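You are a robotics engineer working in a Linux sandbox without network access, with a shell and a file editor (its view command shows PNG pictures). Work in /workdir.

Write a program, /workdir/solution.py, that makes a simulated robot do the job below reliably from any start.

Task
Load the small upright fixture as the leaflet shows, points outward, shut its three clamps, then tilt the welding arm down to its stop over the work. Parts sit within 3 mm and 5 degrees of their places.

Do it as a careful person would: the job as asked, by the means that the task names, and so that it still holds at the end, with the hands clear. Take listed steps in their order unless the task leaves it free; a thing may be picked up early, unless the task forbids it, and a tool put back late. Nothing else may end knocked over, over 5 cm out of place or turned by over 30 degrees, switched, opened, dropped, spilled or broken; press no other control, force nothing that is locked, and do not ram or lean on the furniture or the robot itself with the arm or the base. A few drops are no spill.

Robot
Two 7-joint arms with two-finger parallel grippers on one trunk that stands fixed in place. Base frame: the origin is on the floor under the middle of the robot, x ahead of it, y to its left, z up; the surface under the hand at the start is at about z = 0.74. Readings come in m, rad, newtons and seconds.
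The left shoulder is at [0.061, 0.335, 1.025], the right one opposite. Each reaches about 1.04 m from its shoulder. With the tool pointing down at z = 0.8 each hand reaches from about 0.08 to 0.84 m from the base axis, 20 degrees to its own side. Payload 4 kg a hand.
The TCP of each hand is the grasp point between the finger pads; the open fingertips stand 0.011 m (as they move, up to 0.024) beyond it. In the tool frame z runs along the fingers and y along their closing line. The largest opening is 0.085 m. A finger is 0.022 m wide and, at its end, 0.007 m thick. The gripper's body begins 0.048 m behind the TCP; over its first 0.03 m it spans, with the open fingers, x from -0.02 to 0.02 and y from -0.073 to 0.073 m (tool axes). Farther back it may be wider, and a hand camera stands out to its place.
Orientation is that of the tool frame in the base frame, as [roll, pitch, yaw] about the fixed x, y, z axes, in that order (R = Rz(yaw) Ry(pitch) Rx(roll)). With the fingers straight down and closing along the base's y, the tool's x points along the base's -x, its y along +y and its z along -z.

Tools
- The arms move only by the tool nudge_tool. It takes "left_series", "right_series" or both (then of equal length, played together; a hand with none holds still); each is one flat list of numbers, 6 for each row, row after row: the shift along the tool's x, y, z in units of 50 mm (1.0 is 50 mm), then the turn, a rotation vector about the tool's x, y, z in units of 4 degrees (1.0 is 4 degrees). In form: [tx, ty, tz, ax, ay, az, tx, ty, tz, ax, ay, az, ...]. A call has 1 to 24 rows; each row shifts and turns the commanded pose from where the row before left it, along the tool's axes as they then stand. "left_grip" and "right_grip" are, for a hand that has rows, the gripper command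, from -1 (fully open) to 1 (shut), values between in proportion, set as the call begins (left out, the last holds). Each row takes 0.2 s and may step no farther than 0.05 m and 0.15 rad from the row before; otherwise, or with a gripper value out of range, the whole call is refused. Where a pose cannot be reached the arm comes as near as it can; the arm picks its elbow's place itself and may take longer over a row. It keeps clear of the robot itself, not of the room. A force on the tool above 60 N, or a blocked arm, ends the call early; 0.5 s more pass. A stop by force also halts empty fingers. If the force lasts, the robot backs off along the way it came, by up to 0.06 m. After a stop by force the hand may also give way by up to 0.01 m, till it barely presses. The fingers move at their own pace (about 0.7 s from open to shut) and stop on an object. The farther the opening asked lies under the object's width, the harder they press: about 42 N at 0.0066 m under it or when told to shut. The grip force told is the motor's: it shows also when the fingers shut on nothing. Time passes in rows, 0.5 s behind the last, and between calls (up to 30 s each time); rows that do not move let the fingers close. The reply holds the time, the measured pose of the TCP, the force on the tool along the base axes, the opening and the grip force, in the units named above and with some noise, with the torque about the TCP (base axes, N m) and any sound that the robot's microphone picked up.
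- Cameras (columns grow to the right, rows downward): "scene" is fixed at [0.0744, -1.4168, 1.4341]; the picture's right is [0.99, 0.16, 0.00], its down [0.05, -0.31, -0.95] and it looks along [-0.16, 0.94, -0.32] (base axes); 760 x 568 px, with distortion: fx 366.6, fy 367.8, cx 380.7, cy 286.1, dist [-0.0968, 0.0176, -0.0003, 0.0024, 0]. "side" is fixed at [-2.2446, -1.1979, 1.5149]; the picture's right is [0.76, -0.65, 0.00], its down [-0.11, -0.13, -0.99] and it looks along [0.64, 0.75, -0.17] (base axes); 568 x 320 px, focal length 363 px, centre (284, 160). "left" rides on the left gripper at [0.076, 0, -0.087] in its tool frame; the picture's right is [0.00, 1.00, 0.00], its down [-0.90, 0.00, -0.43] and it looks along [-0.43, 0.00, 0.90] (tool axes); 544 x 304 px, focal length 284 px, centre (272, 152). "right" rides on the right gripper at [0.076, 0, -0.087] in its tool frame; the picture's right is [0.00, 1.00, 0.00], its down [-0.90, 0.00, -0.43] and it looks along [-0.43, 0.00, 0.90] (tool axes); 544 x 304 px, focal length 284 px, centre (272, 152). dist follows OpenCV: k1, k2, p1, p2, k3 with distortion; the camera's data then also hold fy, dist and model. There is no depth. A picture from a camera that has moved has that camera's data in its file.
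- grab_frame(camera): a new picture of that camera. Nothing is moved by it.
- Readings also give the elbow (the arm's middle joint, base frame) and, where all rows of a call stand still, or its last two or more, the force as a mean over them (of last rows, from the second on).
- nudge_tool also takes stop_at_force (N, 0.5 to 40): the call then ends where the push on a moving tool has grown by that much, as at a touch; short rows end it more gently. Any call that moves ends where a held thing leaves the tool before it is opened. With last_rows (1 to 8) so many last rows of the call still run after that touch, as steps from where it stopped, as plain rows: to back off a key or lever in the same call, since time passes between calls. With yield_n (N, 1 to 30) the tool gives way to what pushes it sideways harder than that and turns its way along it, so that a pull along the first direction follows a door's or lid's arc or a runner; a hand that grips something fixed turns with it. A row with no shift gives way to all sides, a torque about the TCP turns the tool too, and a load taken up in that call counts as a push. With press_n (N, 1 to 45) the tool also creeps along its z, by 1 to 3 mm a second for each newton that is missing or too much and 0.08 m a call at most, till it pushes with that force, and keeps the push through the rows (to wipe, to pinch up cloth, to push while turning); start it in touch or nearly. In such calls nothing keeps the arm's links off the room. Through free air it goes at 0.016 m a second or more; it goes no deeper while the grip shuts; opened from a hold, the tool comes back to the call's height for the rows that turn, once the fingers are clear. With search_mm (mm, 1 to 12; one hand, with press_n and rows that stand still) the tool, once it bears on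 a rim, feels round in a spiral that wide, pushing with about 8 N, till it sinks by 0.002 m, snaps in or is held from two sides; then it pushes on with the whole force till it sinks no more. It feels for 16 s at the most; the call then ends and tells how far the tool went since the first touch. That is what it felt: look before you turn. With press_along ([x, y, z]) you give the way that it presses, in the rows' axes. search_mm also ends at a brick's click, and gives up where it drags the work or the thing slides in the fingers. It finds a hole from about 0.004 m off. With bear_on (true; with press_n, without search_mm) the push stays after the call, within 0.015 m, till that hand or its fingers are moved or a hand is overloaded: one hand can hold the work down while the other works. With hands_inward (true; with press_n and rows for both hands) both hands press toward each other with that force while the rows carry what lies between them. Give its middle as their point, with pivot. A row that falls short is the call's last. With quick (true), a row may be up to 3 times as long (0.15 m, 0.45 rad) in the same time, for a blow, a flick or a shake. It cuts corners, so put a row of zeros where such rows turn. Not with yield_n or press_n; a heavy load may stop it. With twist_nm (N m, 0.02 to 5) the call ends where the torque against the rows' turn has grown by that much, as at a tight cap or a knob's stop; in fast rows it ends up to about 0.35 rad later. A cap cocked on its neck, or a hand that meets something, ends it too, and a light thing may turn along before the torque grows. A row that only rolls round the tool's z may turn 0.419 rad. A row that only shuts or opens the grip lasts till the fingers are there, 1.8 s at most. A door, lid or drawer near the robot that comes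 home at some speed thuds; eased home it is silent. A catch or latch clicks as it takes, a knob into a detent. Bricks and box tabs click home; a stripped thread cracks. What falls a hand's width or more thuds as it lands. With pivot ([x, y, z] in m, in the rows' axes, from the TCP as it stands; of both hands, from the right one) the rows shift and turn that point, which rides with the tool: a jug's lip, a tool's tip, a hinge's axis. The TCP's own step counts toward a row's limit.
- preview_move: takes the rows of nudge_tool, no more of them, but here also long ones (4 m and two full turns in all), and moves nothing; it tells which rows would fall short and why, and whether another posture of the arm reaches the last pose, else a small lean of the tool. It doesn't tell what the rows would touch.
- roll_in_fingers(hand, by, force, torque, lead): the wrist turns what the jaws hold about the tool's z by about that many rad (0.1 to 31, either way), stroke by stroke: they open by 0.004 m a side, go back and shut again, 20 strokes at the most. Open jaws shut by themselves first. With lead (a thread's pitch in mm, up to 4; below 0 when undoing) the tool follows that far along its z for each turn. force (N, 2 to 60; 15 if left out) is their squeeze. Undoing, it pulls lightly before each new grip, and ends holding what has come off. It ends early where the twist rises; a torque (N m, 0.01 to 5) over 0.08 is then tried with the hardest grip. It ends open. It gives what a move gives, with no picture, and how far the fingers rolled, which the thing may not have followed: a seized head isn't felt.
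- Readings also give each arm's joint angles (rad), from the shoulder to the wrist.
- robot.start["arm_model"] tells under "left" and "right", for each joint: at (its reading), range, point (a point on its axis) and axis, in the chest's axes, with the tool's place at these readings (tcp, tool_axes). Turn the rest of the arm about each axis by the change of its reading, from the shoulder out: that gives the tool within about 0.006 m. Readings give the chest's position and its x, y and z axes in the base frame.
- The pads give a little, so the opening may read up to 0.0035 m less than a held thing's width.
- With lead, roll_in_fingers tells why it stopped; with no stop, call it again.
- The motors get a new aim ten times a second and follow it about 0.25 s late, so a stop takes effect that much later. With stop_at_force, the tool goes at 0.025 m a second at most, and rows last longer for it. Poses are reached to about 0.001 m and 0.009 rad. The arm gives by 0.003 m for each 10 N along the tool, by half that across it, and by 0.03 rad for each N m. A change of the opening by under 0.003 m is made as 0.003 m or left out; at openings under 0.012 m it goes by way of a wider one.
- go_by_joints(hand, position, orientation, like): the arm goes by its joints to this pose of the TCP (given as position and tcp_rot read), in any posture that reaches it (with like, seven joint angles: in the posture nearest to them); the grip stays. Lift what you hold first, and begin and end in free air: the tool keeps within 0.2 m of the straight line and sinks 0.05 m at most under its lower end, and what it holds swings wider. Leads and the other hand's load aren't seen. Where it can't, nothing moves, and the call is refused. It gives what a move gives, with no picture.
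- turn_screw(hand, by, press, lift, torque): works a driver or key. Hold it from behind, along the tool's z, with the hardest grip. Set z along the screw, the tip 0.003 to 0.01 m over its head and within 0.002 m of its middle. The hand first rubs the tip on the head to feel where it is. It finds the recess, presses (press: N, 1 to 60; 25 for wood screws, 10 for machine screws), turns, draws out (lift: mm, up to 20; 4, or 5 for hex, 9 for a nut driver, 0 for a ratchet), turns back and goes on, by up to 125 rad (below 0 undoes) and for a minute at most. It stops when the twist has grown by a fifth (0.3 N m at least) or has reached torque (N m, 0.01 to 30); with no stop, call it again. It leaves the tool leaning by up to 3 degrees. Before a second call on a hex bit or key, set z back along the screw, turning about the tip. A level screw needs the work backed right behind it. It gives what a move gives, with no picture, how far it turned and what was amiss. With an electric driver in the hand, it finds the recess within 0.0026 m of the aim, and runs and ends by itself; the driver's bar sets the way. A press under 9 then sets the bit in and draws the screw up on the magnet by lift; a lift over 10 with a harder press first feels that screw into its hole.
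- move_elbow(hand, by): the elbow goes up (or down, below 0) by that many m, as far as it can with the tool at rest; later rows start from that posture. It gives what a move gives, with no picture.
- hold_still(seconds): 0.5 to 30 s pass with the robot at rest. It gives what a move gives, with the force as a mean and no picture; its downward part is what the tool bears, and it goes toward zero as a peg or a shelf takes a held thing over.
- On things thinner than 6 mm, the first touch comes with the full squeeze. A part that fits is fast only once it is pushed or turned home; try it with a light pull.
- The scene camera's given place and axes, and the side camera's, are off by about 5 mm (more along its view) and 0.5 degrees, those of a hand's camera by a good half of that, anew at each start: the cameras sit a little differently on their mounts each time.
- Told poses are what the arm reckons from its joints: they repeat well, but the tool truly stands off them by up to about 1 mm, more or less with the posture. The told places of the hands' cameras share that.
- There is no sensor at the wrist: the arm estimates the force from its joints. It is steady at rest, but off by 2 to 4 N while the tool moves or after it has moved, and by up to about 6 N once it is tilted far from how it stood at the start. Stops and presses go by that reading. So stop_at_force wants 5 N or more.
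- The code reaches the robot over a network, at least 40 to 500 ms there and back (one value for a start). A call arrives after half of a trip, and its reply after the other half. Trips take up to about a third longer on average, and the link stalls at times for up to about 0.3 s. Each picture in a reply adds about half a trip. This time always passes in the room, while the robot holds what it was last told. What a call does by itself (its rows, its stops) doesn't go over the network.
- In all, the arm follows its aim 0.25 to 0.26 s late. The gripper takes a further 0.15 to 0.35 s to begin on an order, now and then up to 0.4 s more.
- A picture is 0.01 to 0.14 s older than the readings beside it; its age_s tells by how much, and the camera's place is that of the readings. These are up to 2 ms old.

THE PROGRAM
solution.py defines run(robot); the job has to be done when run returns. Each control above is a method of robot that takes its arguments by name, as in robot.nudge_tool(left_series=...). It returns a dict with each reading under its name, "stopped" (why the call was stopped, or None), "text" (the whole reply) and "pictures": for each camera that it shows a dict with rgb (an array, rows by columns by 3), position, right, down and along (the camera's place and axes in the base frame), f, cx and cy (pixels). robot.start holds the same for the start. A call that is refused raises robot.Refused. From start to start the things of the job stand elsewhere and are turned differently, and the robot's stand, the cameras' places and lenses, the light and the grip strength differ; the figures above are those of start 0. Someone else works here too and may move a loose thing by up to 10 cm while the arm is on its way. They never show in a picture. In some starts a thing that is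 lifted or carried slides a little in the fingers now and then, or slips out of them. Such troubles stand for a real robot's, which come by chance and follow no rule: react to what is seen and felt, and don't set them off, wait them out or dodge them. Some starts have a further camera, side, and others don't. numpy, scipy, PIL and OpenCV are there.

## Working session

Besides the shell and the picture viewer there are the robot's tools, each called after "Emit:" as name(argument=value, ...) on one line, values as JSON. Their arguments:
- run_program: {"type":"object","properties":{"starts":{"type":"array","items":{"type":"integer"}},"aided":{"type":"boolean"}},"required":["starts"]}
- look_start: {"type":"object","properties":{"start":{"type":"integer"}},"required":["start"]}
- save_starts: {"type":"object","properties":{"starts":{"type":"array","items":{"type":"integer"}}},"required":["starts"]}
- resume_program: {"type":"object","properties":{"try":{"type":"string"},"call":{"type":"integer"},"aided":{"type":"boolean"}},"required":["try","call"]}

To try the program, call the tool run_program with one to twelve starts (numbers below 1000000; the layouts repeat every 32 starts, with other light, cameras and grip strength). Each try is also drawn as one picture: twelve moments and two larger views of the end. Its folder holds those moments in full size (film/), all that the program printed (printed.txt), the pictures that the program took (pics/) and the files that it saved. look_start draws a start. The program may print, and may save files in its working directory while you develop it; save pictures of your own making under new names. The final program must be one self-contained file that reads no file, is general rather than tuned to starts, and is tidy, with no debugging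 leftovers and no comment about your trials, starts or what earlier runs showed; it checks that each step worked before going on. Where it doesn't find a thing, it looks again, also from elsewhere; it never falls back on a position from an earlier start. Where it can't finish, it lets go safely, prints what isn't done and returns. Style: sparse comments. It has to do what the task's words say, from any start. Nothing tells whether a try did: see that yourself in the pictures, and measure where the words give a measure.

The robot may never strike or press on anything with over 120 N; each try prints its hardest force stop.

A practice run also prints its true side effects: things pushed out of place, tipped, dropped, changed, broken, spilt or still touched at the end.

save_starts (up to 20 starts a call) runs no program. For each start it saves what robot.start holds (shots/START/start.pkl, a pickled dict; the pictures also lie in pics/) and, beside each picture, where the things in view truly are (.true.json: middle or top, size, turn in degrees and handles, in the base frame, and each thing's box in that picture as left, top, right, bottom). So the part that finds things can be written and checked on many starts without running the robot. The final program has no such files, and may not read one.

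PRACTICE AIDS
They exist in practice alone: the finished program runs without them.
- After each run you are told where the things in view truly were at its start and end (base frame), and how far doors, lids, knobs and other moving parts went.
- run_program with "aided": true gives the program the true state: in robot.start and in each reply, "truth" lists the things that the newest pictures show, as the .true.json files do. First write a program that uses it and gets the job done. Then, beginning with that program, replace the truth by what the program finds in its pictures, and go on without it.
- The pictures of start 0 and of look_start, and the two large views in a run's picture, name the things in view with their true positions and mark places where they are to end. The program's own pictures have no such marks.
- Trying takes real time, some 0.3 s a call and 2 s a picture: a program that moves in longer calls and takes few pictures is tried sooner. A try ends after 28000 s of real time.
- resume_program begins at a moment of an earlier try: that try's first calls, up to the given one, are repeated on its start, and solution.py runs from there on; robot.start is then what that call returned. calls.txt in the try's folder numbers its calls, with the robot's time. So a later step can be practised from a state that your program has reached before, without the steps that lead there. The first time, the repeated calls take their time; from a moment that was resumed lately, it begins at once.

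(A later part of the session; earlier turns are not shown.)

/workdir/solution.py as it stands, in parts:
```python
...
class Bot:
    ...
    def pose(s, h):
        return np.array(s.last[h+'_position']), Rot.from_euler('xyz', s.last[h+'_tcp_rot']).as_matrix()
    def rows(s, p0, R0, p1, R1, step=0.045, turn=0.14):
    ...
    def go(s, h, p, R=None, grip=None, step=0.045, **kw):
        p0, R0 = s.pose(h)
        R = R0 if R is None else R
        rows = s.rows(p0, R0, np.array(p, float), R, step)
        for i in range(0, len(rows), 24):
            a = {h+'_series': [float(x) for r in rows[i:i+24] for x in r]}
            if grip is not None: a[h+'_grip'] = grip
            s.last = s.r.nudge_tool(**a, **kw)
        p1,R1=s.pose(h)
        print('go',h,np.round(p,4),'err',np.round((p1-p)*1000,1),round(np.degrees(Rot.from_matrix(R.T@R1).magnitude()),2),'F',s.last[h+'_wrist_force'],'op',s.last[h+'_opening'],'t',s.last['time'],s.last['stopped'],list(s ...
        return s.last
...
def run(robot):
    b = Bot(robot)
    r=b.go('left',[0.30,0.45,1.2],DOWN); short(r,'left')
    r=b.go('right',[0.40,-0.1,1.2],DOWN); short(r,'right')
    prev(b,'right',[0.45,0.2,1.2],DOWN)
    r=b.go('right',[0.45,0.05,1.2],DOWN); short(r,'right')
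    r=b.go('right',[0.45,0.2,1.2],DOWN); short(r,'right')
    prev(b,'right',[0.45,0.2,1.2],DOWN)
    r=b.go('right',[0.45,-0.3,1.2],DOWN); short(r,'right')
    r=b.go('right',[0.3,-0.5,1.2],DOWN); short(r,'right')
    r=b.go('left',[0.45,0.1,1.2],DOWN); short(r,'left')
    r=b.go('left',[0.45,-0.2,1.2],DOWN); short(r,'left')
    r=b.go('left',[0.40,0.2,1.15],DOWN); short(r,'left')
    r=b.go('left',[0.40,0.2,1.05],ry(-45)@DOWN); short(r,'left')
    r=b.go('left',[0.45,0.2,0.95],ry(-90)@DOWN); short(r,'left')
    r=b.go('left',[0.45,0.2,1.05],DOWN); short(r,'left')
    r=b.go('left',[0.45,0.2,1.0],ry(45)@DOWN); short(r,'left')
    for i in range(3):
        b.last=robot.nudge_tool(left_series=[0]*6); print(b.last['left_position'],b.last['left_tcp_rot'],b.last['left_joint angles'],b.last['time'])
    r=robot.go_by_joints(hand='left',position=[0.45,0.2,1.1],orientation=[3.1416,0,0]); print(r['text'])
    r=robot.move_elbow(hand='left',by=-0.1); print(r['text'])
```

```bash
cd /workdir; cat > dev/kin0.py <<'E'
import numpy as np, pickle
from scipy.spatial.transform import Rotation as Rot
np.set_printoptions(precision=3,suppress=True,linewidth=150)
DOWN = np.diag([-1., 1., -1.])
def rodr(w,a):
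    K=np.array([[0,-w[2],w[1]],[w[2],0,-w[0]],[-w[1],w[0],0]])
    return np.eye(3)+np.sin(a)*K+(1-np.cos(a))*K@K
class Arm:
    def __init__(s,st,h):
        m=st['arm_model'][h]; s.q0=np.array(m['at']); c=np.array(st['chest position'])
        s.p=np.array(m['point'])+c; s.w=np.array(m['axis']); s.w/=np.linalg.norm(s.w,axis=1)[:,None]
        s.t=np.array(m['tcp'])+c; s.R=np.array(m['tool_axes']).T; s.rng=np.array(m['range'])
    def fk(s,q):
        R=np.eye(3);t=np.zeros(3);P=[];W=[]
        for i in range(7):
            P.append(R@s.p[i]+t);W.append(R@s.w[i])
            Ri=rodr(s.w[i],q[i]-s.q0[i]); t=t+R@(s.p[i]-Ri@s.p[i]); R=R@Ri
        p=R@s.t+t; P=np.array(P);W=np.array(W)
        J=np.vstack([np.cross(W,p-P).T,W.T])
        return p,R@s.R,J,P
    def track(s,q,p1,R1,n=20,wt=np.ones(7)):
        p0,R0,_,_=s.fk(q); rv=Rot.from_matrix(R1@R0.T).as_rotvec(); q=np.array(q,float)
        for k in range(1,n+1):
            pt=p0+(p1-p0)*k/n; Rt=Rot.from_rotvec(rv*k/n).as_matrix()@R0
            for it in range(3):
                p,R,J,_=s.fk(q); e=np.r_[pt-p,Rot.from_matrix(Rt@R.T).as_rotvec()]
                q+=wt*(np.linalg.pinv(J*wt)@e)
        return q
if __name__=='__main__':
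    st=pickle.load(open('shots/0/start.pkl','rb'))
    A=Arm(st,'right');L=Arm(st,'left')
    ry=lambda a:Rot.from_euler('y',a,degrees=True).as_matrix()
    for arm,qa,qb in [(A,A.q0,[2.953, -0.517, 1.665, 1.094, 0.557, 1.941, 2.086]),
      (A,[3.067, -0.557, 1.709, 1.012, 0.599, 1.962, 2.059],[2.351, -0.585, 1.419, 1.169, 0.637, 1.979, 2.463]),
      (A,[2.351, -0.585, 1.419, 1.169, 0.637, 1.979, 2.463],[1.449, -0.651, 0.977, 1.414, 0.606, 2.051, 2.871]),
      (L,L.q0,[1.152, -0.412, 0.998, 1.482, 0.354, 1.871, 3.06]),
      (L,[1.152, -0.412, 0.998, 1.482, 0.354, 1.871, 3.06],[0.941, 0.422, 0.798, 0.909, -0.312, 1.915, 2.847]),
      (L,[0.375, 0.115, 0.014, 1.401, 0.0, 1.621, 2.779],[0.166, -0.234, -0.494, 2.323, 0.77, 0.518, 1.873]),
      (L,[-2.005, -0.632, -1.639, 1.511, 2.525, -1.583, 0.337],[-2.932, -0.829, -3.058, 1.002, 2.972, -2.054, -0.143]),
      ]:
        p,R,_,P=arm.fk(qb); q=arm.track(qa,p,R)
        print(p,Rot.from_matrix(R).as_euler('xyz'),'\n  from',np.array(qa),'\n  true',np.array(qb),P[3],'\n  pinv',q,arm.fk(q)[3][3])
    for arm in (A,L):
        p,R,J,P=arm.fk(np.zeros(7)); print(P,p,R,J[3:].T,sep='\n')
E
python3 dev/kin0.py
```

```text
[ 0.4 -0.1  1.2] [-3.137 -0.     3.141] 
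  from [ 2.188 -0.538  1.24   1.511  0.52   1.789  2.267] 
  true [ 2.953 -0.517  1.665  1.094  0.557  1.941  2.086] [ 0.261 -0.356  1.394] 
  pinv [ 2.953 -0.513  1.675  1.094  0.551  1.938  2.092] [ 0.259 -0.355  1.395]
[ 0.449 -0.3    1.2  ] [3.136 0.004 3.135] 
  from [ 3.067 -0.557  1.709  1.012  0.599  1.962  2.059] 
  true [ 2.351 -0.585  1.419  1.169  0.637  1.979  2.463] [ 0.227 -0.484  1.379] 
  pinv [ 2.347 -0.574  1.437  1.169  0.623  1.97   2.477] [ 0.224 -0.481  1.382]
[ 0.302 -0.5    1.201] [-3.136 -0.002 -3.137] 
  from [ 2.351 -0.585  1.419  1.169  0.637  1.979  2.463] 
  true [ 1.449 -0.651  0.977  1.414  0.606  2.051  2.871] [ 0.037 -0.58   1.363] 
  pinv [ 1.574 -0.752  0.88   1.412  0.683  2.151  2.712] [ 0.068 -0.614  1.335]
[0.299 0.45  1.199] [-3.136  0.001  3.138] 
  from [ 0.267  0.351 -0.403  1.176  0.136  1.64   2.507] 
  true [ 1.152 -0.412  0.998  1.482  0.354  1.871  3.06 ] [0.001 0.483 1.412] 
  pinv [-0.382 -0.097  0.081  1.461  0.002  1.779  3.607] [0.021 0.32  1.444]
[0.451 0.1   1.201] [ 3.137 -0.001  3.14 ] 
  from [ 1.152 -0.412  0.998  1.482  0.354  1.871  3.06 ] 
  true [ 0.941  0.422  0.798  0.909 -0.312  1.915  2.847] [0.17  0.192 1.407] 
  pinv [ 1.057  0.481  1.098  0.914 -0.455  1.956  2.952] [0.166 0.161 1.395]
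[0.4  0.2  1.05] [ 3.141  0.778 -3.141] 
  from [0.375 0.115 0.014 1.401 0.    1.621 2.779] 
  true [ 0.166 -0.234 -0.494  2.323  0.77   0.518  1.873] [-0.038  0.353  1.433] 
  pinv [ 0.278 -0.224 -0.412  2.325  0.817  0.545  1.82 ] [-0.031  0.362  1.434]
[0.449 0.2   1.001] [-3.134 -0.748  3.132] 
  from [-2.005 -0.632 -1.639  1.511  2.525 -1.583  0.337] 
  true [-2.932 -0.829 -3.058  1.002  2.972 -2.054 -0.143] [0.36  0.248 1.309] 
  pinv [-2.568 -1.022 -2.028  0.978  2.503 -2.267  0.356] [0.356 0.121 1.239]
[[ 0.06  -0.33   0.896]
 [ 0.06  -0.335  1.025]
 [ 0.06  -0.342  1.235]
 [ 0.06  -0.335  1.445]
 [ 0.06  -0.329  1.654]
 [ 0.06  -0.329  1.76 ]
 [ 0.06  -0.329  1.927]]
[ 0.06  -0.329  2.069]
[[-1. -0.  0.]
 [ 0. -1. -0.]
 [ 0. -0.  1.]]
[[ 0.  0.  1.]
 [ 0.  1.  0.]
 [-0.  0. -1.]
 [-0.  1.  0.]
 [-0.  0. -1.]
 [-0.  1.  0.]
 [-0.  0. -1.]]
[[0.06  0.33  0.896]
 [0.06  0.335 1.025]
 [0.06  0.342 1.235]
 [0.06  0.335 1.445]
 [0.06  0.329 1.654]
 [0.06  0.329 1.76 ]
 [0.06  0.329 1.927]]
[0.06  0.329 2.069]
[[-1.  0. -0.]
 [-0. -1.  0.]
 [-0.  0.  1.]]
[[ 0.  0. -1.]
 [ 0.  1.  0.]
 [-0. -0.  1.]
 [ 0.  1. -0.]
 [-0.  0.  1.]
 [-0.  1. -0.]
 [-0.  0.  1.]]
```

```bash
cd /workdir; cat > dev/base1.py <<'E'
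import numpy as np, pickle, time
from scipy.spatial.transform import Rotation as Rot
np.set_printoptions(precision=4,suppress=True,linewidth=170)
DOWN = np.diag([-1., 1., -1.])
def rz(a): return Rot.from_euler('z', a, degrees=True).as_matrix()
def ry(a): return Rot.from_euler('y', a, degrees=True).as_matrix()
def rx(a): return Rot.from_euler('x', a, degrees=True).as_matrix()
def unit(v): return v/np.linalg.norm(v,axis=-1,keepdims=True)
def wrap(a): return (a+np.pi)%(2*np.pi)-np.pi
class Kin:
    def __init__(s,st,h):
        m=st['arm_model'][h]; s.q0=np.array(m['at']); c=np.array(st['chest position'])
        s.p=np.array(m['point'])+c; s.w=unit(np.array(m['axis']))
        s.t=np.array(m['tcp'])+c; s.R=Rot.from_matrix(np.array(m['tool_axes']).T).as_matrix(); s.lim=np.array(m['range'])
        s.K=np.array([np.cross(np.eye(3),w) for w in s.w])
        p,R,P,W=s.fk(np.zeros(7)); s.sign=np.where(np.arange(7)%2,np.sign(W[0,:,1]),np.sign(W[0,:,2])); s.R0=R[0]
        s.S=P[0,1]; s.L1=P[0,3,2]-P[0,1,2]; s.L2=P[0,5,2]-P[0,3,2]; s.L3=p[0,2]-P[0,5,2]
    def fk(s,q):
        d=np.atleast_2d(q)-s.q0; n=len(d); R=np.tile(np.eye(3),(n,1,1)); t=np.zeros((n,3)); P=np.zeros((n,7,3)); W=P.copy()
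        for i in range(7):
            P[:,i]=R@s.p[i]+t; W[:,i]=R@s.w[i]
            R=R@(np.eye(3)+np.sin(d[:,i,None,None])*s.K[i]+(1-np.cos(d[:,i,None,None]))*(s.K[i]@s.K[i]))
            t=P[:,i]-R@s.p[i]
        return R@s.t+t,R@s.R,P,W
    def refine(s,q,p,R,n=3):
        for _ in range(n):
            pc,Rc,P,W=s.fk(q); J=np.concatenate([np.cross(W,pc[:,None]-P),W],2)
            e=np.concatenate([p-pc,Rot.from_matrix(R@Rc.transpose(0,2,1)).as_rotvec()],1)
            q=q+(J@np.linalg.solve(J.transpose(0,2,1)@J+1e-5*np.eye(6),e[...,None]))[...,0]
        return q,np.linalg.norm(s.fk(q)[0]-p,axis=1)
    def postures(s,p,R):
        v=p-s.L3*R[:,2]-s.S; d=np.linalg.norm(v)
        c=(d*d-s.L1**2-s.L2**2)/(2*s.L1*s.L2)
        if abs(c)>0.995: return np.zeros((0,7)),np.zeros(0)
        q4=np.arccos(c); u=v/d; a=(s.L1**2-s.L2**2+d*d)/(2*d); r=np.sqrt(s.L1**2-a*a)
        up=unit(np.array([0,0,1.])-u*u[2]); out=[];sw=[]
        def zyz(M):
            a,b,c=np.arctan2(M[1,2],M[0,2]),np.arccos(np.clip(M[2,2],-1,1)),np.arctan2(M[2,1],-M[2,0])
            return [(a,b,c),(a+np.pi,-b,c+np.pi)]
        for psi in np.radians(np.arange(-75,76,15)):
            E=a*u+r*(np.cos(psi)*up+np.sin(psi)*np.cross(u,up)); z=unit(E); x=unit(v-z*(v@z)); A=np.c_[x,np.cross(z,x),z]
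            for sh in zyz(A):
                for wr in zyz((A@ry(np.degrees(q4))).T@R@s.R0.T):
                    out.append(wrap(np.r_[sh,q4,wr]*s.sign)); sw.append(psi)
        q,e=s.refine(np.array(out),p,R)
        ok=(e<1e-3)&(s.margin(q)>0.03)
        return q[ok],np.array(sw)[ok]
    def margin(s,q): return np.minimum(q-s.lim[:,0],s.lim[:,1]-q).min(-1)

class Bot:
    def __init__(s, robot):
        s.r = robot; s.last = robot.start; s.kin={h:Kin(robot.start,h) for h in('left','right')}; s.shots=[]
    def q(s,h): return np.array(s.last[h+'_joint angles'])
    def pose(s, h):
        return np.array(s.last[h+'_position']), Rot.from_euler('xyz', s.last[h+'_tcp_rot']).as_matrix()
    def rows(s, p0, R0, p1, R1, step=0.045, turn=0.14):
        rv = Rot.from_matrix(R0.T @ R1).as_rotvec()
        n = max(1, int(np.ceil(max(np.linalg.norm(p1-p0)/step, np.linalg.norm(rv)/turn))))
        out = []; R = R0
        for i in range(n):
            out.append(list(R.T @ (p1-p0)/n/0.05) + list(np.degrees(rv/n)/4))
            R = R @ Rot.from_rotvec(rv/n).as_matrix()
        return out
    def rep(s,tag,h,p,R):
        p1,R1=s.pose(h)
        extra=[l for l in s.last['text'].split('\n') if not l.startswith(('left_','right_','time','chest','left joints','right joints'))]
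        print(tag,h,np.round(p,4),'err',np.round((p1-p)*1000,1),np.round(np.degrees(Rot.from_matrix(R1@R.T).as_rotvec()),2),'F',s.last[h+'_wrist_force'],'op',s.last[h+'_opening'],'t',s.last['time'],s.last['stopped'],extra)
    def go(s, h, p, R=None, grip=None, step=0.045, still=0, **kw):
        p0, R0 = s.pose(h); p=np.array(p,float)
        R = R0 if R is None else R
        rows = s.rows(p0, R0, p, R, step)+[[0]*6]*still
        for i in range(0, len(rows), 24):
            a = {h+'_series': [float(x) for r in rows[i:i+24] for x in r]}
            if grip is not None: a[h+'_grip'] = grip
            s.last = s.r.nudge_tool(**a, **kw)
            if s.last['stopped']: break
        s.rep('go',h,p,R)
        return s.last
    def goq(s,h,q):
        p,R,_,_=s.kin[h].fk(q)
        s.last=s.r.go_by_joints(hand=h,position=p[0].tolist(),orientation=Rot.from_matrix(R[0]).as_euler('xyz').tolist(),like=[float(x) for x in q])
        s.rep('goq',h,p[0],R[0]); print('     dq',s.q(h)-q)
    def best(s,h,p,R):
        k=s.kin[h]; q,sw=k.postures(np.array(p,float),R)
        if not len(q): return None
        c=np.abs(sw)+2*np.maximum(0,0.4-k.margin(q))*3+1.0*(np.abs(q[:,0])>1.7)+1.0*(np.abs(q[:,2])>1.7)+0.5*(np.abs(q[:,4])>1.9)+0.1*np.abs(q-s.q(h)).sum(1)
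        return q[np.argmin(c)]
    def jgo(s,h,p,R):
        q=s.best(h,p,R)
        if q is None: print('unreachable',p); return False
        print('   q',q)
        try: s.goq(h,q)
        except s.r.Refused as e: print('refused',e); return False
        return True
    def snap(s, h):
        r = s.r.grab_frame(camera=h)
        s.shots.append(dict(hand=h,pic=r['pictures'][h],truth=r.get('truth'),last={k:v for k,v in s.last.items() if k not in('pictures','truth')}))
        return r
    def save(s,name='shots.pkl'): pickle.dump(s.shots,open(name,'wb'))
E
cat dev/base1.py > solution.py; cat >> solution.py <<'E'

def run(robot):
    b = Bot(robot); h='right'
    b.jgo('left',[0.3,0.55,1.15],rz(60)@DOWN)
    b.jgo('right',[0.35,-0.45,1.15],DOWN)
    b.jgo('right',[0.33,-0.25,1.12],DOWN)
    def view(p,R):
        b.go(h,p,R,still=2); b.snap(h)
    view([0.33,-0.095,1.05],DOWN)
    view([0.33,-0.095,0.97],DOWN)
    view([0.32,-0.17,0.94],DOWN)
    view([0.32,-0.02,0.94],DOWN)
    view([0.36,-0.02,1.0],ry(20)@DOWN)
    view([0.36,-0.17,1.0],ry(20)@DOWN)
    view([0.33,-0.17,1.0],rz(45)@DOWN)
    view([0.36,-0.22,1.0],rz(90)@DOWN)
    view([0.36,-0.30,0.98],rz(90)@ry(-20)@DOWN)
    view([0.40,-0.34,0.88],rz(90)@ry(-40)@DOWN)
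    view([0.46,-0.32,1.0],rz(90)@ry(-55)@DOWN)
    view([0.40,-0.30,1.1],rz(60)@ry(-35)@DOWN)
    view([0.28,-0.25,0.92],rz(45)@ry(-25)@DOWN)
    view([0.28,-0.17,0.97],ry(-15)@DOWN)
    view([0.28,-0.02,0.97],ry(-15)@DOWN)
    view([0.33,-0.02,1.0],rz(-45)@DOWN)
    view([0.36,0.03,1.0],rz(-90)@DOWN)
    view([0.33,-0.2,1.0],DOWN)
    view([0.29,-0.319,0.85],DOWN)
    view([0.29,-0.319,0.79],rz(-11)@DOWN)
    view([0.29,-0.33,0.79],rz(60)@ry(-25)@DOWN)
    b.go(h,[0.3,-0.35,1.1],DOWN)
    b.jgo('right',[0.3,-0.55,1.15],rz(-60)@DOWN)
    h='left'
    b.jgo(h,[0.36,0.2,1.1],DOWN)
    view([0.38,0.16,0.95],DOWN)
    view([0.45,0.17,0.85],DOWN)
    view([0.28,0.16,0.83],ry(-15)@DOWN)
    view([0.30,0.12,0.97],rz(-45)@ry(-20)@DOWN)
    view([0.36,0.13,0.98],rz(-90)@ry(-20)@DOWN)
    view([0.42,0.15,0.88],rz(-90)@ry(-30)@DOWN)
    view([0.46,0.13,1.05],rz(-90)@ry(-40)@DOWN)
    b.go(h,[0.36,0.2,1.1],DOWN)
    b.jgo(h,[0.33,0.1,1.1],DOWN)
    b.jgo('right',[0.33,-0.15,1.2],rz(90)@ry(-50)@DOWN); b.snap('right')
    b.go(h,[0.33,0.1,1.1],rz(-90)@DOWN); b.snap('right')
    b.go(h,[0.33,0.1,1.1],rz(-90)@DOWN,grip=1,still=5); b.snap('right'); b.snap('left')
    b.save()
E
```

```text
(no output)
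```

Emit:
run_program(starts=[0], aided=true)

```text
start 0: the program ran to its end; ended at 142 s after 71 calls; force stops 0; side effects: none; picture: runs/005_start0/film.png
truly, at the start (base frame, m): spigot foot middle [0.288, -0.319, 0.751], turned -101.0 degrees; pointed upright middle [0.374, 0.133, 0.752], turned -88.0 degrees; spigot foot middle [0.536, -0.324, 0.751], turned 168.0 degrees; pointed upright middle [0.381, 0.19, 0.752], turned -92.0 degrees; short cross tube middle [0.31, -0.179, 0.75], turned -90.0 degrees; right fixture clamp plunger middle [0.386, -0.212, 0.892], slid to 0.0121 (shut -0.001, open 0.014); left fixture clamp plunger middle [0.386, 0.023, 0.892], slid to 0.0121 (shut -0.001, open 0.014); right fixture clamp lever middle [0.345, -0.229, 0.892], turned to 98.0 degrees (shut 0.0, open 98.0); left fixture clamp lever middle [0.345, 0.039, 0.892], turned to 98.0 degrees (shut 0.0, open 98.0); welding arm middle [0.509, -0.087, 0.932], turned to 0.0 degrees (shut 0.0, open 50.0); middle fixture clamp lever middle [0.326, -0.095, 0.862], turned to 98.0 degrees (shut 0.0, open 98.0); middle fixture clamp plunger middle [0.342, -0.095, 0.822], slid to 0.0121 (shut -0.001, open 0.014); leaflet middle [0.74, -0.098, 1.013], turned -90.0 degrees; star nut middle [0.485, 0.28, 0.751], turned -90.0 degrees; clamp bridge middle [0.365, 0.288, 0.748], turned -90.0 degrees
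truly, at the end (base frame, m): spigot foot middle [0.288, -0.319, 0.751], turned -101.0 degrees; pointed upright middle [0.374, 0.133, 0.752], turned -88.0 degrees; spigot foot middle [0.536, -0.324, 0.751], turned 168.0 degrees; pointed upright middle [0.381, 0.19, 0.752], turned -92.0 degrees; short cross tube middle [0.31, -0.179, 0.75], turned -90.0 degrees; left fixture clamp lever middle [0.345, 0.039, 0.892], turned to 98.0 degrees (shut 0.0, open 98.0); left fixture clamp plunger middle [0.386, 0.023, 0.892], slid to 0.0121 (shut -0.001, open 0.014); middle fixture clamp lever middle [0.326, -0.095, 0.862], turned to 98.0 degrees (shut 0.0, open 98.0); welding arm middle [0.509, -0.087, 0.932], turned to 0.0 degrees (shut 0.0, open 50.0); right fixture clamp lever middle [0.345, -0.229, 0.892], turned to 98.0 degrees (shut 0.0, open 98.0); clamp bridge middle [0.365, 0.288, 0.748], turned -90.0 degrees; star nut middle [0.485, 0.28, 0.751], turned -90.0 degrees; clamp bridge middle [0.365, 0.345, 0.748], turned -90.0 degrees
truly, parts that move: right fixture clamp plunger slides from -1 (shut) to 14 (open) mm: 12.1 at the start, 12.1 to 12.1 on the way, 12.1 at the end; left fixture clamp plunger slides from -1 (shut) to 14 (open) mm: 12.1 at the start, 12.1 to 12.1 on the way, 12.1 at the end; right fixture clamp lever turns from 0 (shut) to 98 (open) degrees: 98 at the start, 98 to 98 on the way, 98 at the end; left fixture clamp lever turns from 0 (shut) to 98 (open) degrees: 98 at the start, 98 to 98 on the way, 98 at the end; welding arm turns from 0 (shut) to 50 (open) degrees: 0 at the start, 0 to 0 on the way, 0 at the end; middle fixture clamp lever turns from 0 (shut) to 98 (open) degrees: 98 at the start, 98 to 98 on the way, 98 at the end; middle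 fixture clamp plunger slides from -1 (shut) to 14 (open) mm: 12.1 at the start, 12.1 to 12.1 on the way, 12.1 at the end
go right [ 0.3  -0.35  1.1 ] err [-1.5 -0.5  0.9] [ 0.2  -0.52 -0.49] F [-0.3, 1.3, 0.3] op 0.0851 t 82.5 None []
   q [ 0.9245 -0.1497  1.5037  1.5267  0.1494  1.6244  2.6808]
goq right [ 0.3  -0.55  1.15] err [ 0.6  0.1 -0.4] [-0.25  0.09  0.32] F [-0.5, -1.0, 0.3] op 0.0851 t 92.7 None []
     dq [ 0.0215 -0.0323 -0.0267  0.0023  0.0356  0.0036 -0.0418]
   q [ 0.413   0.0348  0.0088  1.6499 -0.0004  1.4571  2.7374]
goq left [0.36 0.2  1.1 ] err [-0.1 -0.6 -0.2] [ 0.21 -0.17 -0.03] F [-0.1, -0.6, 1.4] op 0.0851 t 97.3 None []
     dq [ 0.051  -0.0038  0.0492  0.0031  0.0024 -0.0031 -0.0024]
go left [0.38 0.16 0.95] err [-0.3  0.4  0.5] [-0.03  0.17 -0.09] F [-0.6, -0.4, 0.7] op 0.0851 t 99.1 None []
go left [0.45 0.17 0.85] err [ 0.1 -0.6 -0.5] [-0.03  0.17 -0.09] F [-0.9, 0.2, 1.9] op 0.0851 t 100.9 None []
go left [0.28 0.16 0.83] err [ 0.3 -0.7  0.3] [-0.36 -0.18 -0.01] F [-0.1, -2.2, 1.0] op 0.0851 t 105.7 None []
go left [0.3  0.12 0.97] err [ 0.2 -0.6 -0.1] [ 0.3  -0.13  0.33] F [-0.3, -1.8, 0.2] op 0.0851 t 108.4 None []
go left [0.36 0.13 0.98] err [-0.6  0.2 -0.1] [ 0.   -0.03 -0.26] F [1.5, -1.3, -0.3] op 0.0851 t 110.9 None []
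go left [0.42 0.15 0.88] err [-6.  -2.5  7.4] [0.89 0.08 0.25] F [-0.7, -1.6, 0.3] op 0.0851 t 112.7 None ['left hand out of reach, approached as far as the arm can: row 3 (row 3: joint 6, 7 at its end (1 is at the shoulder); short by 0.011 m and 0.017 rad)']
go left [0.46 0.13 1.05] err [-29.8  10.7 -99.9] [6.71 0.33 0.3 ] F [-0.9, -0.5, -1.7] op 0.0851 t 114.0 None ['left hand out of reach, approached as far as the arm can: row 2 (row 2: joint 6, 7 at its end (1 is at the shoulder); short by 0.021 m and 0.035 rad)']
go left [0.36 0.2  1.1 ] err [-1.6 -1.  -0.4] [ 0.21 -0.29  0.44] F [-1.2, -1.0, 0.9] op 0.0851 t 117.2 None []
   q [ 0.7068  0.1004  0.006   1.5782 -0.0007  1.463   2.4408]
goq left [0.33 0.1  1.1 ] err [-0.1 -0.1  0.2] [-0.03  0.11  0.09] F [-0.5, -0.2, -0.1] op 0.0851 t 123.0 None []
     dq [-0.0908  0.0046 -0.102  -0.0042  0.0097  0.003  -0.0128]
   q [-0.1984 -0.0835  0.0129  1.799  -0.8481  1.6368 -1.3241]
goq right [ 0.33 -0.15  1.2 ] err [ 0.1 -0.3 -0.3] [-0.09 -0.32  0.36] F [1.8, -0.3, 3.1] op 0.0851 t 135.2 None []
     dq [ 0.0444 -0.0025  0.0411  0.002   0.0031 -0.0048  0.0051]
go left [0.33 0.1  1.1 ] err [ 0.4 -0.1  0.2] [-0.29 -0.09 -0.39] F [-0.9, -1.3, 0.6] op 0.0851 t 139.3 None []
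go left [0.33 0.1  1.1 ] err [-0.3 -0.1 -0.2] [0.4  0.09 0.47] F [-0.2, -1.4, 1.0] op 0.0 t 141.3 None []
```

```bash
cd /workdir; head -30 runs/005_start0/printed.txt | cut -c1-200; ls runs/005_start0; cat > dev/shots.py <<'E'
import sys,pickle,cv2,numpy as np
# shots.py pkl out scale cols idx...
S=pickle.load(open(sys.argv[1],'rb'));sc=float(sys.argv[3]);cols=int(sys.argv[4]);idx=[int(i) for i in sys.argv[5:]] or range(len(S))
ims=[]
for i in idx:
    im=cv2.resize(S[i]['pic']['rgb'][::-1,::-1,::-1].copy(),None,fx=sc,fy=sc,interpolation=cv2.INTER_CUBIC if sc>1 else cv2.INTER_AREA)
    cv2.putText(im,str(i)+' '+str(S[i].get('tag','')),(4,16),0,0.6,(0,255,0),1);ims.append(im)
h,w=ims[0].shape[:2];rows=(len(ims)+cols-1)//cols
M=np.zeros((rows*h,cols*w,3),np.uint8)
for k,i in enumerate(ims): M[k//cols*h:k//cols*h+h,k%cols*w:k%cols*w+w]=i
cv2.imwrite(sys.argv[2],M)
E
python3 dev/shots.py runs/005_start0/shots.pkl /tmp/a.png 0.85 4
```

```text
   q [ 0.9237 -0.1501  1.502   1.5269  0.15    1.6245  2.6801]
goq left [0.3  0.55 1.15] err [ 0.1 -0.5 -0.5] [0.2  0.12 0.02] F [-0.2, -1.1, 1.2] op 0.0851 t 5.5 None []
     dq [ 0.0243 -0.0349 -0.029   0.0021  0.038   0.0055 -0.0501]
   q [-0.3861 -0.0004  0.0104  1.5264 -0.      1.6155 -2.7453]
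goq right [ 0.35 -0.45  1.15] err [ 0.  -0.4  0.5] [0.09 0.11 0.26] F [-0.2, -0.7, 0.2] op 0.0851 t 20.8 None []
     dq [ 0.3321 -0.0086  0.3316  0.0076  0.002   0.0025  0.0053]
   q [ 1.5352 -0.2256  1.0048  1.7182  0.1899  1.5463  2.5947]
goq right [ 0.33 -0.25  1.12] err [ 0.3 -0.2  0.4] [ 0.09 -0.23  0.09] F [0.1, -1.3, -0.5] op 0.0851 t 37.0 None []
     dq [-0.0342  0.0056 -0.0238  0.0028 -0.0069 -0.0053  0.0133]
go right [ 0.33  -0.095  1.05 ] err [-0.6  0.4 -0.9] [-0.09  0.17  0.03] F [-0.4, -1.0, 1.0] op 0.0851 t 38.8 None []
go right [ 0.33  -0.095  0.97 ] err [ 0.3 -0.6  0.3] [-0.03  0.11  0.03] F [-0.5, -1.4, -0.5] op 0.0851 t 40.4 None []
go right [ 0.32 -0.17  0.94] err [-0.4  0.4  0.3] [-0.03  0.11  0.03] F [-0.2, -0.6, 0.1] op 0.0851 t 42.0 None []
go right [ 0.32 -0.02  0.94] err [0.  0.2 0. ] [ 0.21  0.11 -0.09] F [0.0, -0.8, -0.3] op 0.0851 t 44.0 None []
go right [ 0.36 -0.02  1.  ] err [ 0.3  0.3 -0.3] [-0.19 -0.52 -0.02] F [0.5, -1.9, 0.7] op 0.0851 t 45.9 None []
go right [ 0.36 -0.17  1.  ] err [-0.6 -0.1  0.5] [ 0.19 -0.   -0.1 ] F [0.0, -1.6, 1.1] op 0.0851 t 47.9 None []
go right [ 0.33 -0.17  1.  ] err [ 0.3 -0.2 -0.4] [-0.27  0.14  0.01] F [0.4, 0.2, -0.4] op 0.0851 t 51.0 None []
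go right [ 0.36 -0.22  1.  ] err [-0.2  0.1 -0.5] [ 0.29  0.02 -0.18] F [0.4, 0.0, 0.6] op 0.0851 t 53.4 None []
go right [ 0.36 -0.3   0.98] err [-0.2 14.5  3.7] [-3.67 -0.02 -0.02] F [-0.3, -0.4, 1.1] op 0.0851 t 54.9 None ['right hand out of reach, approached as far as the arm can: row 3 (row 3: joint 6, 7 at
go right [ 0.4  -0.34  0.88] err [-40.4  53.5 100.4] [-23.33   0.21  -0.03] F [0.6, -0.5, 1.3] op 0.0851 t 55.9 None ['right hand out of reach, approached as far as the arm can: row 1 (row 1: joint 6,
go right [ 0.46 -0.32  1.  ] err [-99.8  34.2 -19.6] [-37.47   0.02  -0.34] F [0.5, -0.8, 1.0] op 0.0851 t 56.9 None ['right hand out of reach, approached as far as the arm can: row 1 (row 1: joint 6,
go right [ 0.4 -0.3  1.1] err [ 0.5 -0.3  0.7] [-0.18 -0.09  0.02] F [-0.7, 0.4, -0.2] op 0.0851 t 59.1 None []
go right [ 0.28 -0.25  0.92] err [12.1 -4.6 18.1] [ 0.92 -0.35  1.29] F [-0.9, 0.9, 0.2] op 0.0851 t 61.2 None ['right hand out of reach, approached as far as the arm can: row 5 (row 5: joint 4 at its
go right [ 0.28 -0.17  0.97] err [-0.7  0.3  0.2] [-0.2  -0.01  0.15] F [-1.2, 0.1, -1.3] op 0.0851 t 63.6 None []
go right [ 0.28 -0.02  0.97] err [-0.5 -0.6  0.2] [ 0.2  -0.3  -0.04] F [-1.4, 0.9, -1.3] op 0.0851 t 65.8 None []
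go right [ 0.33 -0.02  1.  ] err [0.4 0.1 0. ] [ 0.06  0.11 -0.01] F [-0.9, -1.0, 1.6] op 0.0851 t 68.2 None []
go right [0.36 0.03 1.  ] err [-0.2  0.6  0. ] [-0.11  0.09  0.24] F [0.0, -0.1, 0.1] op 0.0851 t 70.6 None []
go right [ 0.33 -0.2   1.  ] err [-0.2 -0.4  0.4] [ 0.15 -0.11  0.03] F [-0.5, 0.2, 0.4] op 0.0851 t 74.2 None []
go right [ 0.29  -0.319  0.85 ] err [-1.7  0.1  0.3] [-0.09  0.   -0.09] F [0.2, -1.4, 1.3] op 0.0851 t 76.5 None []
go right [ 0.29  -0.319  0.79 ] err [ 0.2 -0.7 -0.3] [-0.07  0.13 -0.21] F [-0.2, 0.1, 0.7] op 0.0851 t 78.1 None []
go right [ 0.29 -0.33  0.79] err [2.8 9.9 0.1] [-10.46  22.19 -62.62] F [-0.5, 0.2, -0.7] op 0.0851 t 80.2 None ['right hand out of reach, approached as far as the arm can: row 2 (row 2: joint 4 at it
calls.txt
film
film.png
pics
printed.txt
shots.pkl
solution.py
```

View /tmp/a.png

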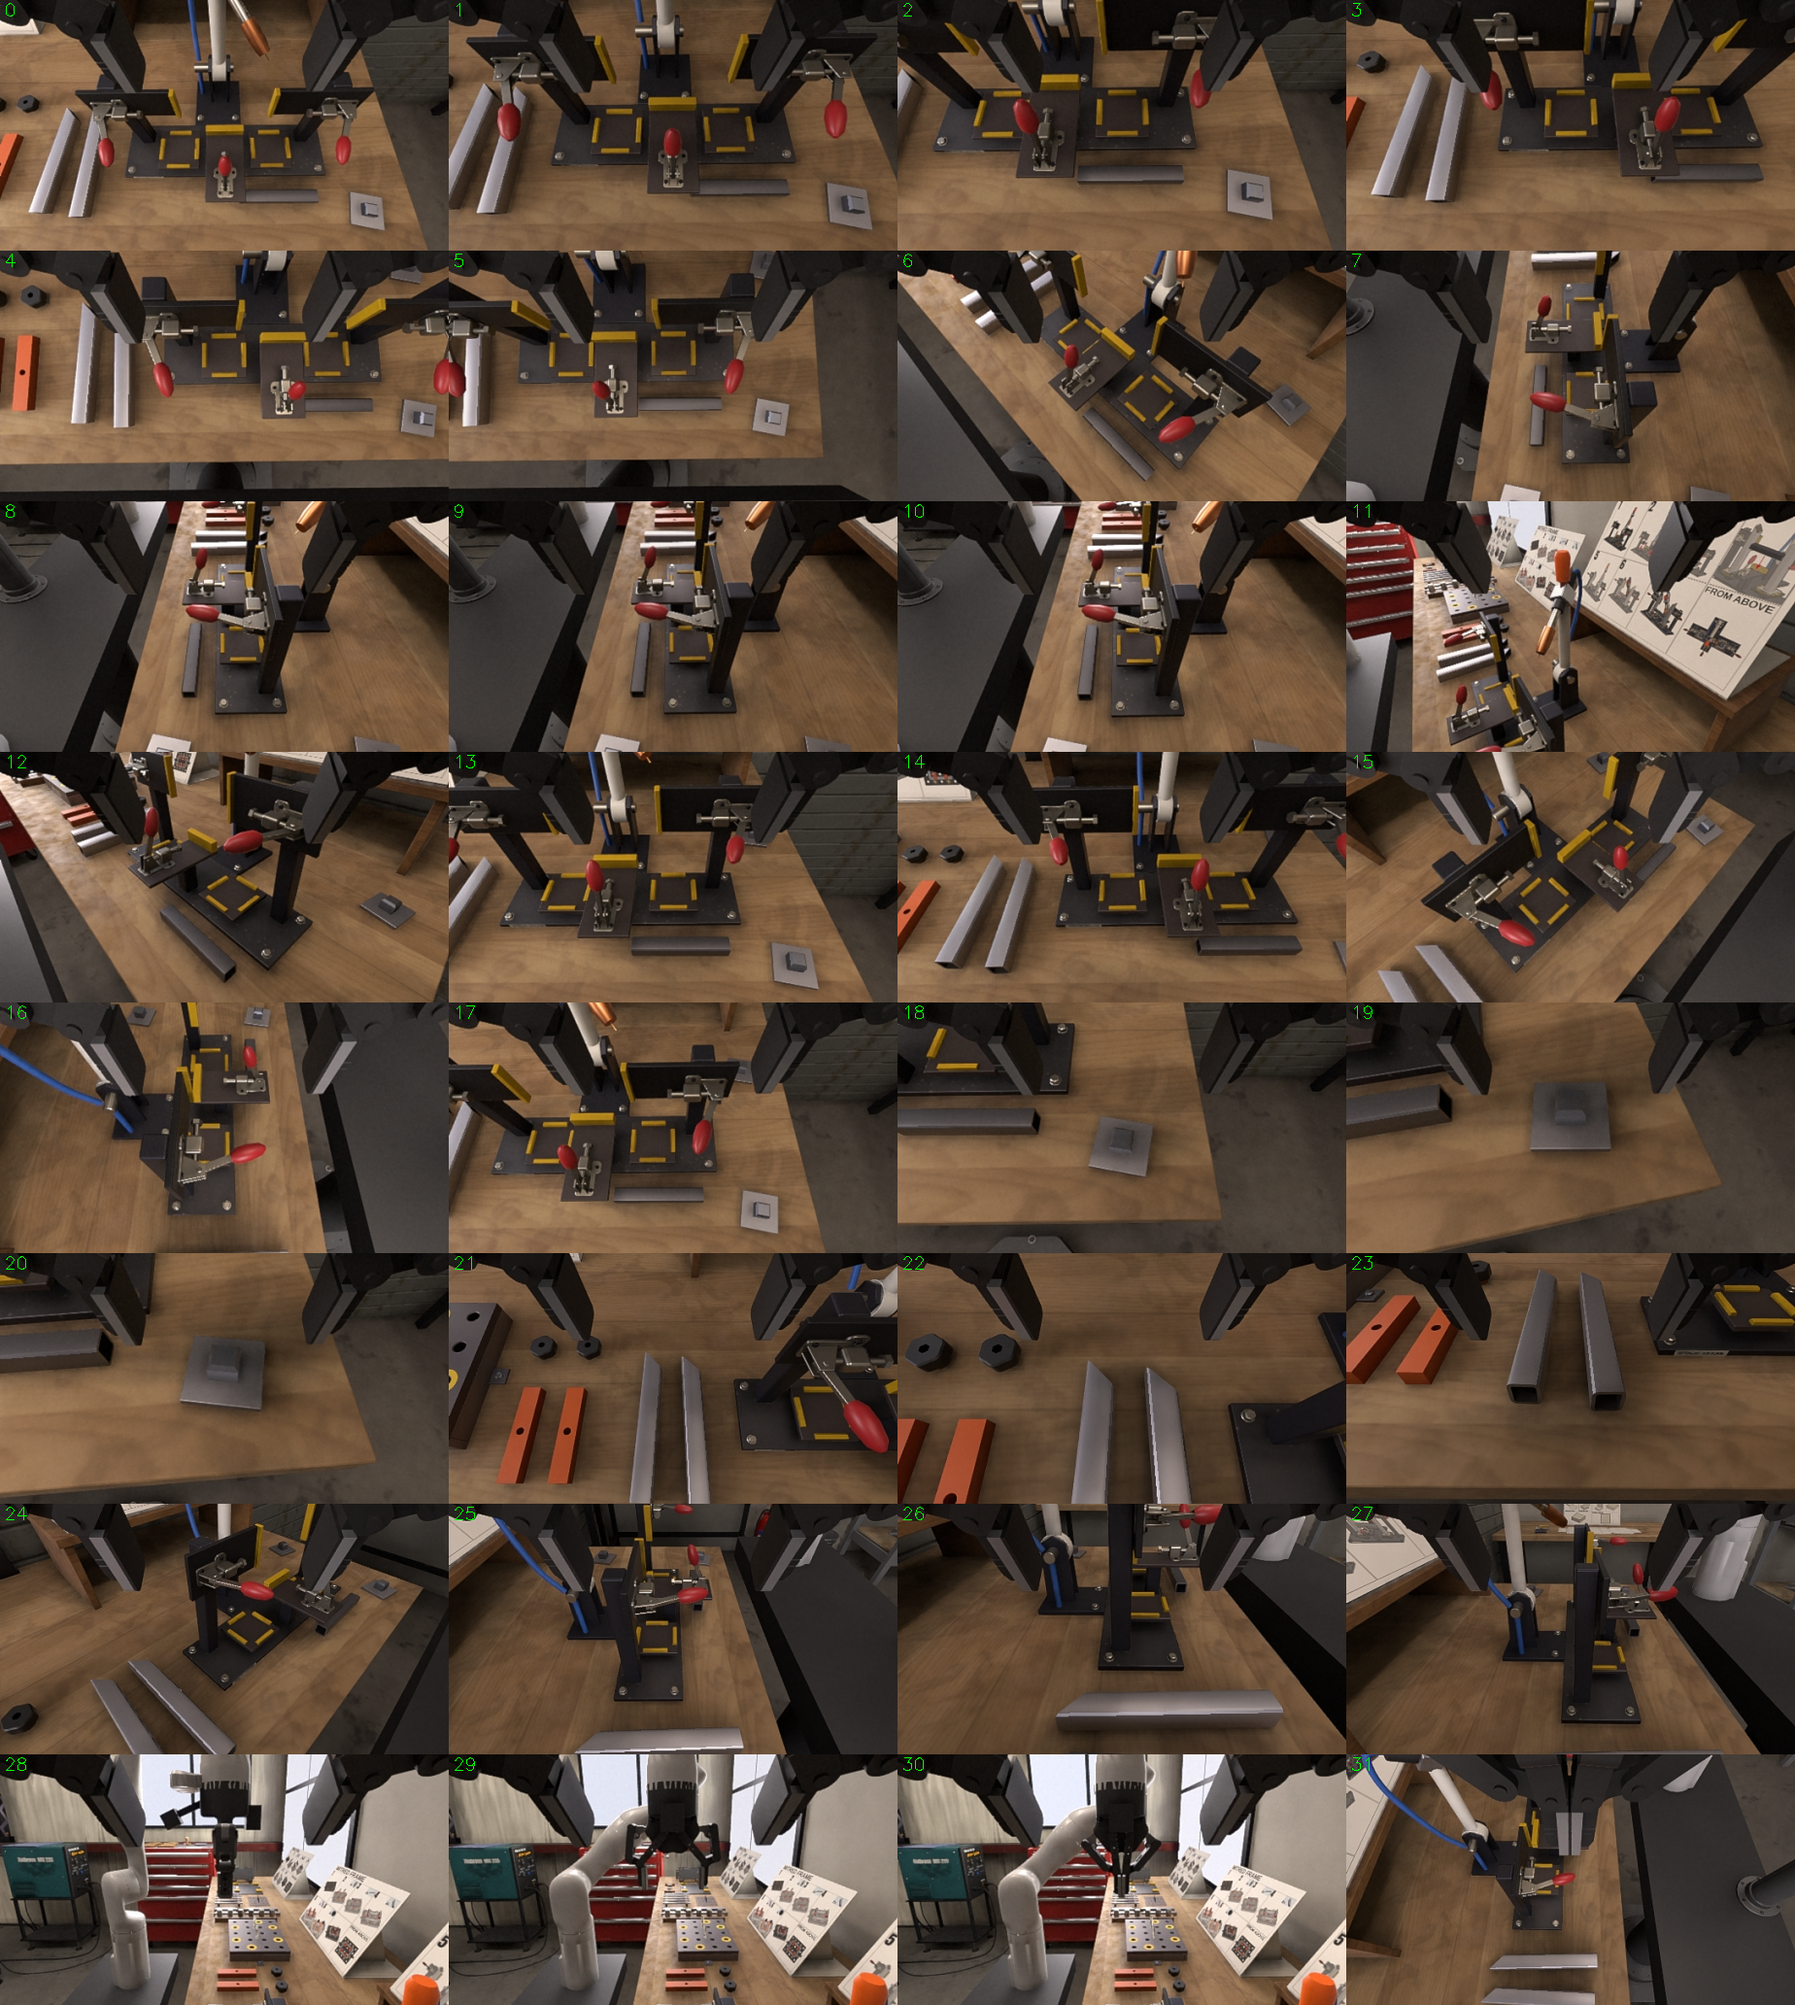

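```bash
cd /workdir; cat > dev/carve.py <<'E'
import pickle,numpy as np,cv2
from scipy import ndimage as ndi
np.set_printoptions(precision=1,suppress=True,linewidth=170)
S=pickle.load(open('runs/005_start0/shots.pkl','rb'))
O=np.array([0.386,-0.0947,0.74])
def proj(p,X):
    d=(X-p['position'])@np.c_[p['right'],p['down'],p['along']]
    return d[:,:2]/d[:,2:]*p['f']+[p['cx'],p['cy']]
g=np.mgrid[-110:50:1.0,-170:170:1.0,0:200:1.0].astype(np.float32); sh=g.shape[1:]
X=g.reshape(3,-1).T/1000+O.astype(np.float32)
for name in('yellow','red'):
  cnt=np.zeros(len(X),np.int8)
  for i in [0,1,2,3,4,5,6,7,8,12,13,14,15,16,17]:
    p=S[i]['pic']; hsv=cv2.cvtColor(p['rgb'],cv2.COLOR_RGB2HSV)
    m=((hsv[...,0]>=17)&(hsv[...,0]<30)&(hsv[...,1]>170)&(hsv[...,2]>45)) if name=='yellow' else (((hsv[...,0]<4)|(hsv[...,0]>170))&(hsv[...,1]>140)&(hsv[...,2]>45))
    for a in range(0,len(X),2000000):
        uv=np.floor(proj(p,X[a:a+2000000])).astype(int); ok=(uv[:,0]>=0)&(uv[:,0]<544)&(uv[:,1]>=0)&(uv[:,1]<304)
        c=cnt[a:a+2000000]; c[ok]+=m[uv[ok,1],uv[ok,0]]
  cnt=cnt.reshape(sh)
  lab,n=ndi.label(cnt>=6)
  for k,sl in enumerate(ndi.find_objects(lab)):
    c=np.where(lab[sl]==k+1,cnt[sl],0)
    if (c>0).sum()<40: continue
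    idx=np.argwhere(c>=max(6,c.max()-2))+[s.start for s in sl]+[-110,-170,0]
    print(name,c.max(),len(idx),idx.min(0),idx.max(0),idx.mean(0))
E
python3 dev/carve.py; python3 dev/shots.py runs/005_start0/shots.pkl /tmp/a.png 1.8 2 12 2 19 28
```

```text
yellow 13 2183 [-38  57  14] [-28  90  45] [-32.2  74.7  29.5]
yellow 7 83 [-43 -83  58] [-39 -76  70] [-40.7 -79.9  65. ]
yellow 15 2065 [-34 -93  19] [-27 -60  42] [-30.6 -77.3  30.1]
yellow 7 154 [-31  -6 144] [-24   6 160] [-27.6  -0.8 151.6]
yellow 15 16559 [  3 -28  49] [25 28 97] [12.1  0.9 73.1]
yellow 15 1465 [ -18 -108   23] [  16 -101   36] [  -1.1 -104.6   29.2]
yellow 15 1049 [-19  99  22] [ 13 108  34] [ -2.1 101.8  27.3]
yellow 12 1879 [-19 -51  21] [ 16 -44  39] [ -4.7 -47.8  29.5]
yellow 10 1992 [-21  41  10] [20 49 40] [-2.8 44.3 28.7]
yellow 15 1344 [  4  57 119] [ 15  63 156] [  9.7  59.7 136.8]
yellow 15 454 [  5 -62 122] [ 12 -57 158] [  8.3 -59.6 137.7]
yellow 14 3730 [ 18 -93  15] [ 35 -59  44] [ 25.9 -76.   30.6]
yellow 14 1942 [17 56 18] [30 92 43] [23.7 74.9 30.4]
yellow 7 47 [ 29 101   0] [ 32 107   7] [ 31.1 103.1   3.1]
red 15 3738 [-67  -8 108] [-52   8 142] [-59.5  -0.4 124. ]
red 10 3282 [-64 122 131] [-33 139 158] [-47.1 129.9 146.4]
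red 12 2890 [ -63 -140  136] [ -33 -124  157] [ -45.7 -132.1  147.2]
```

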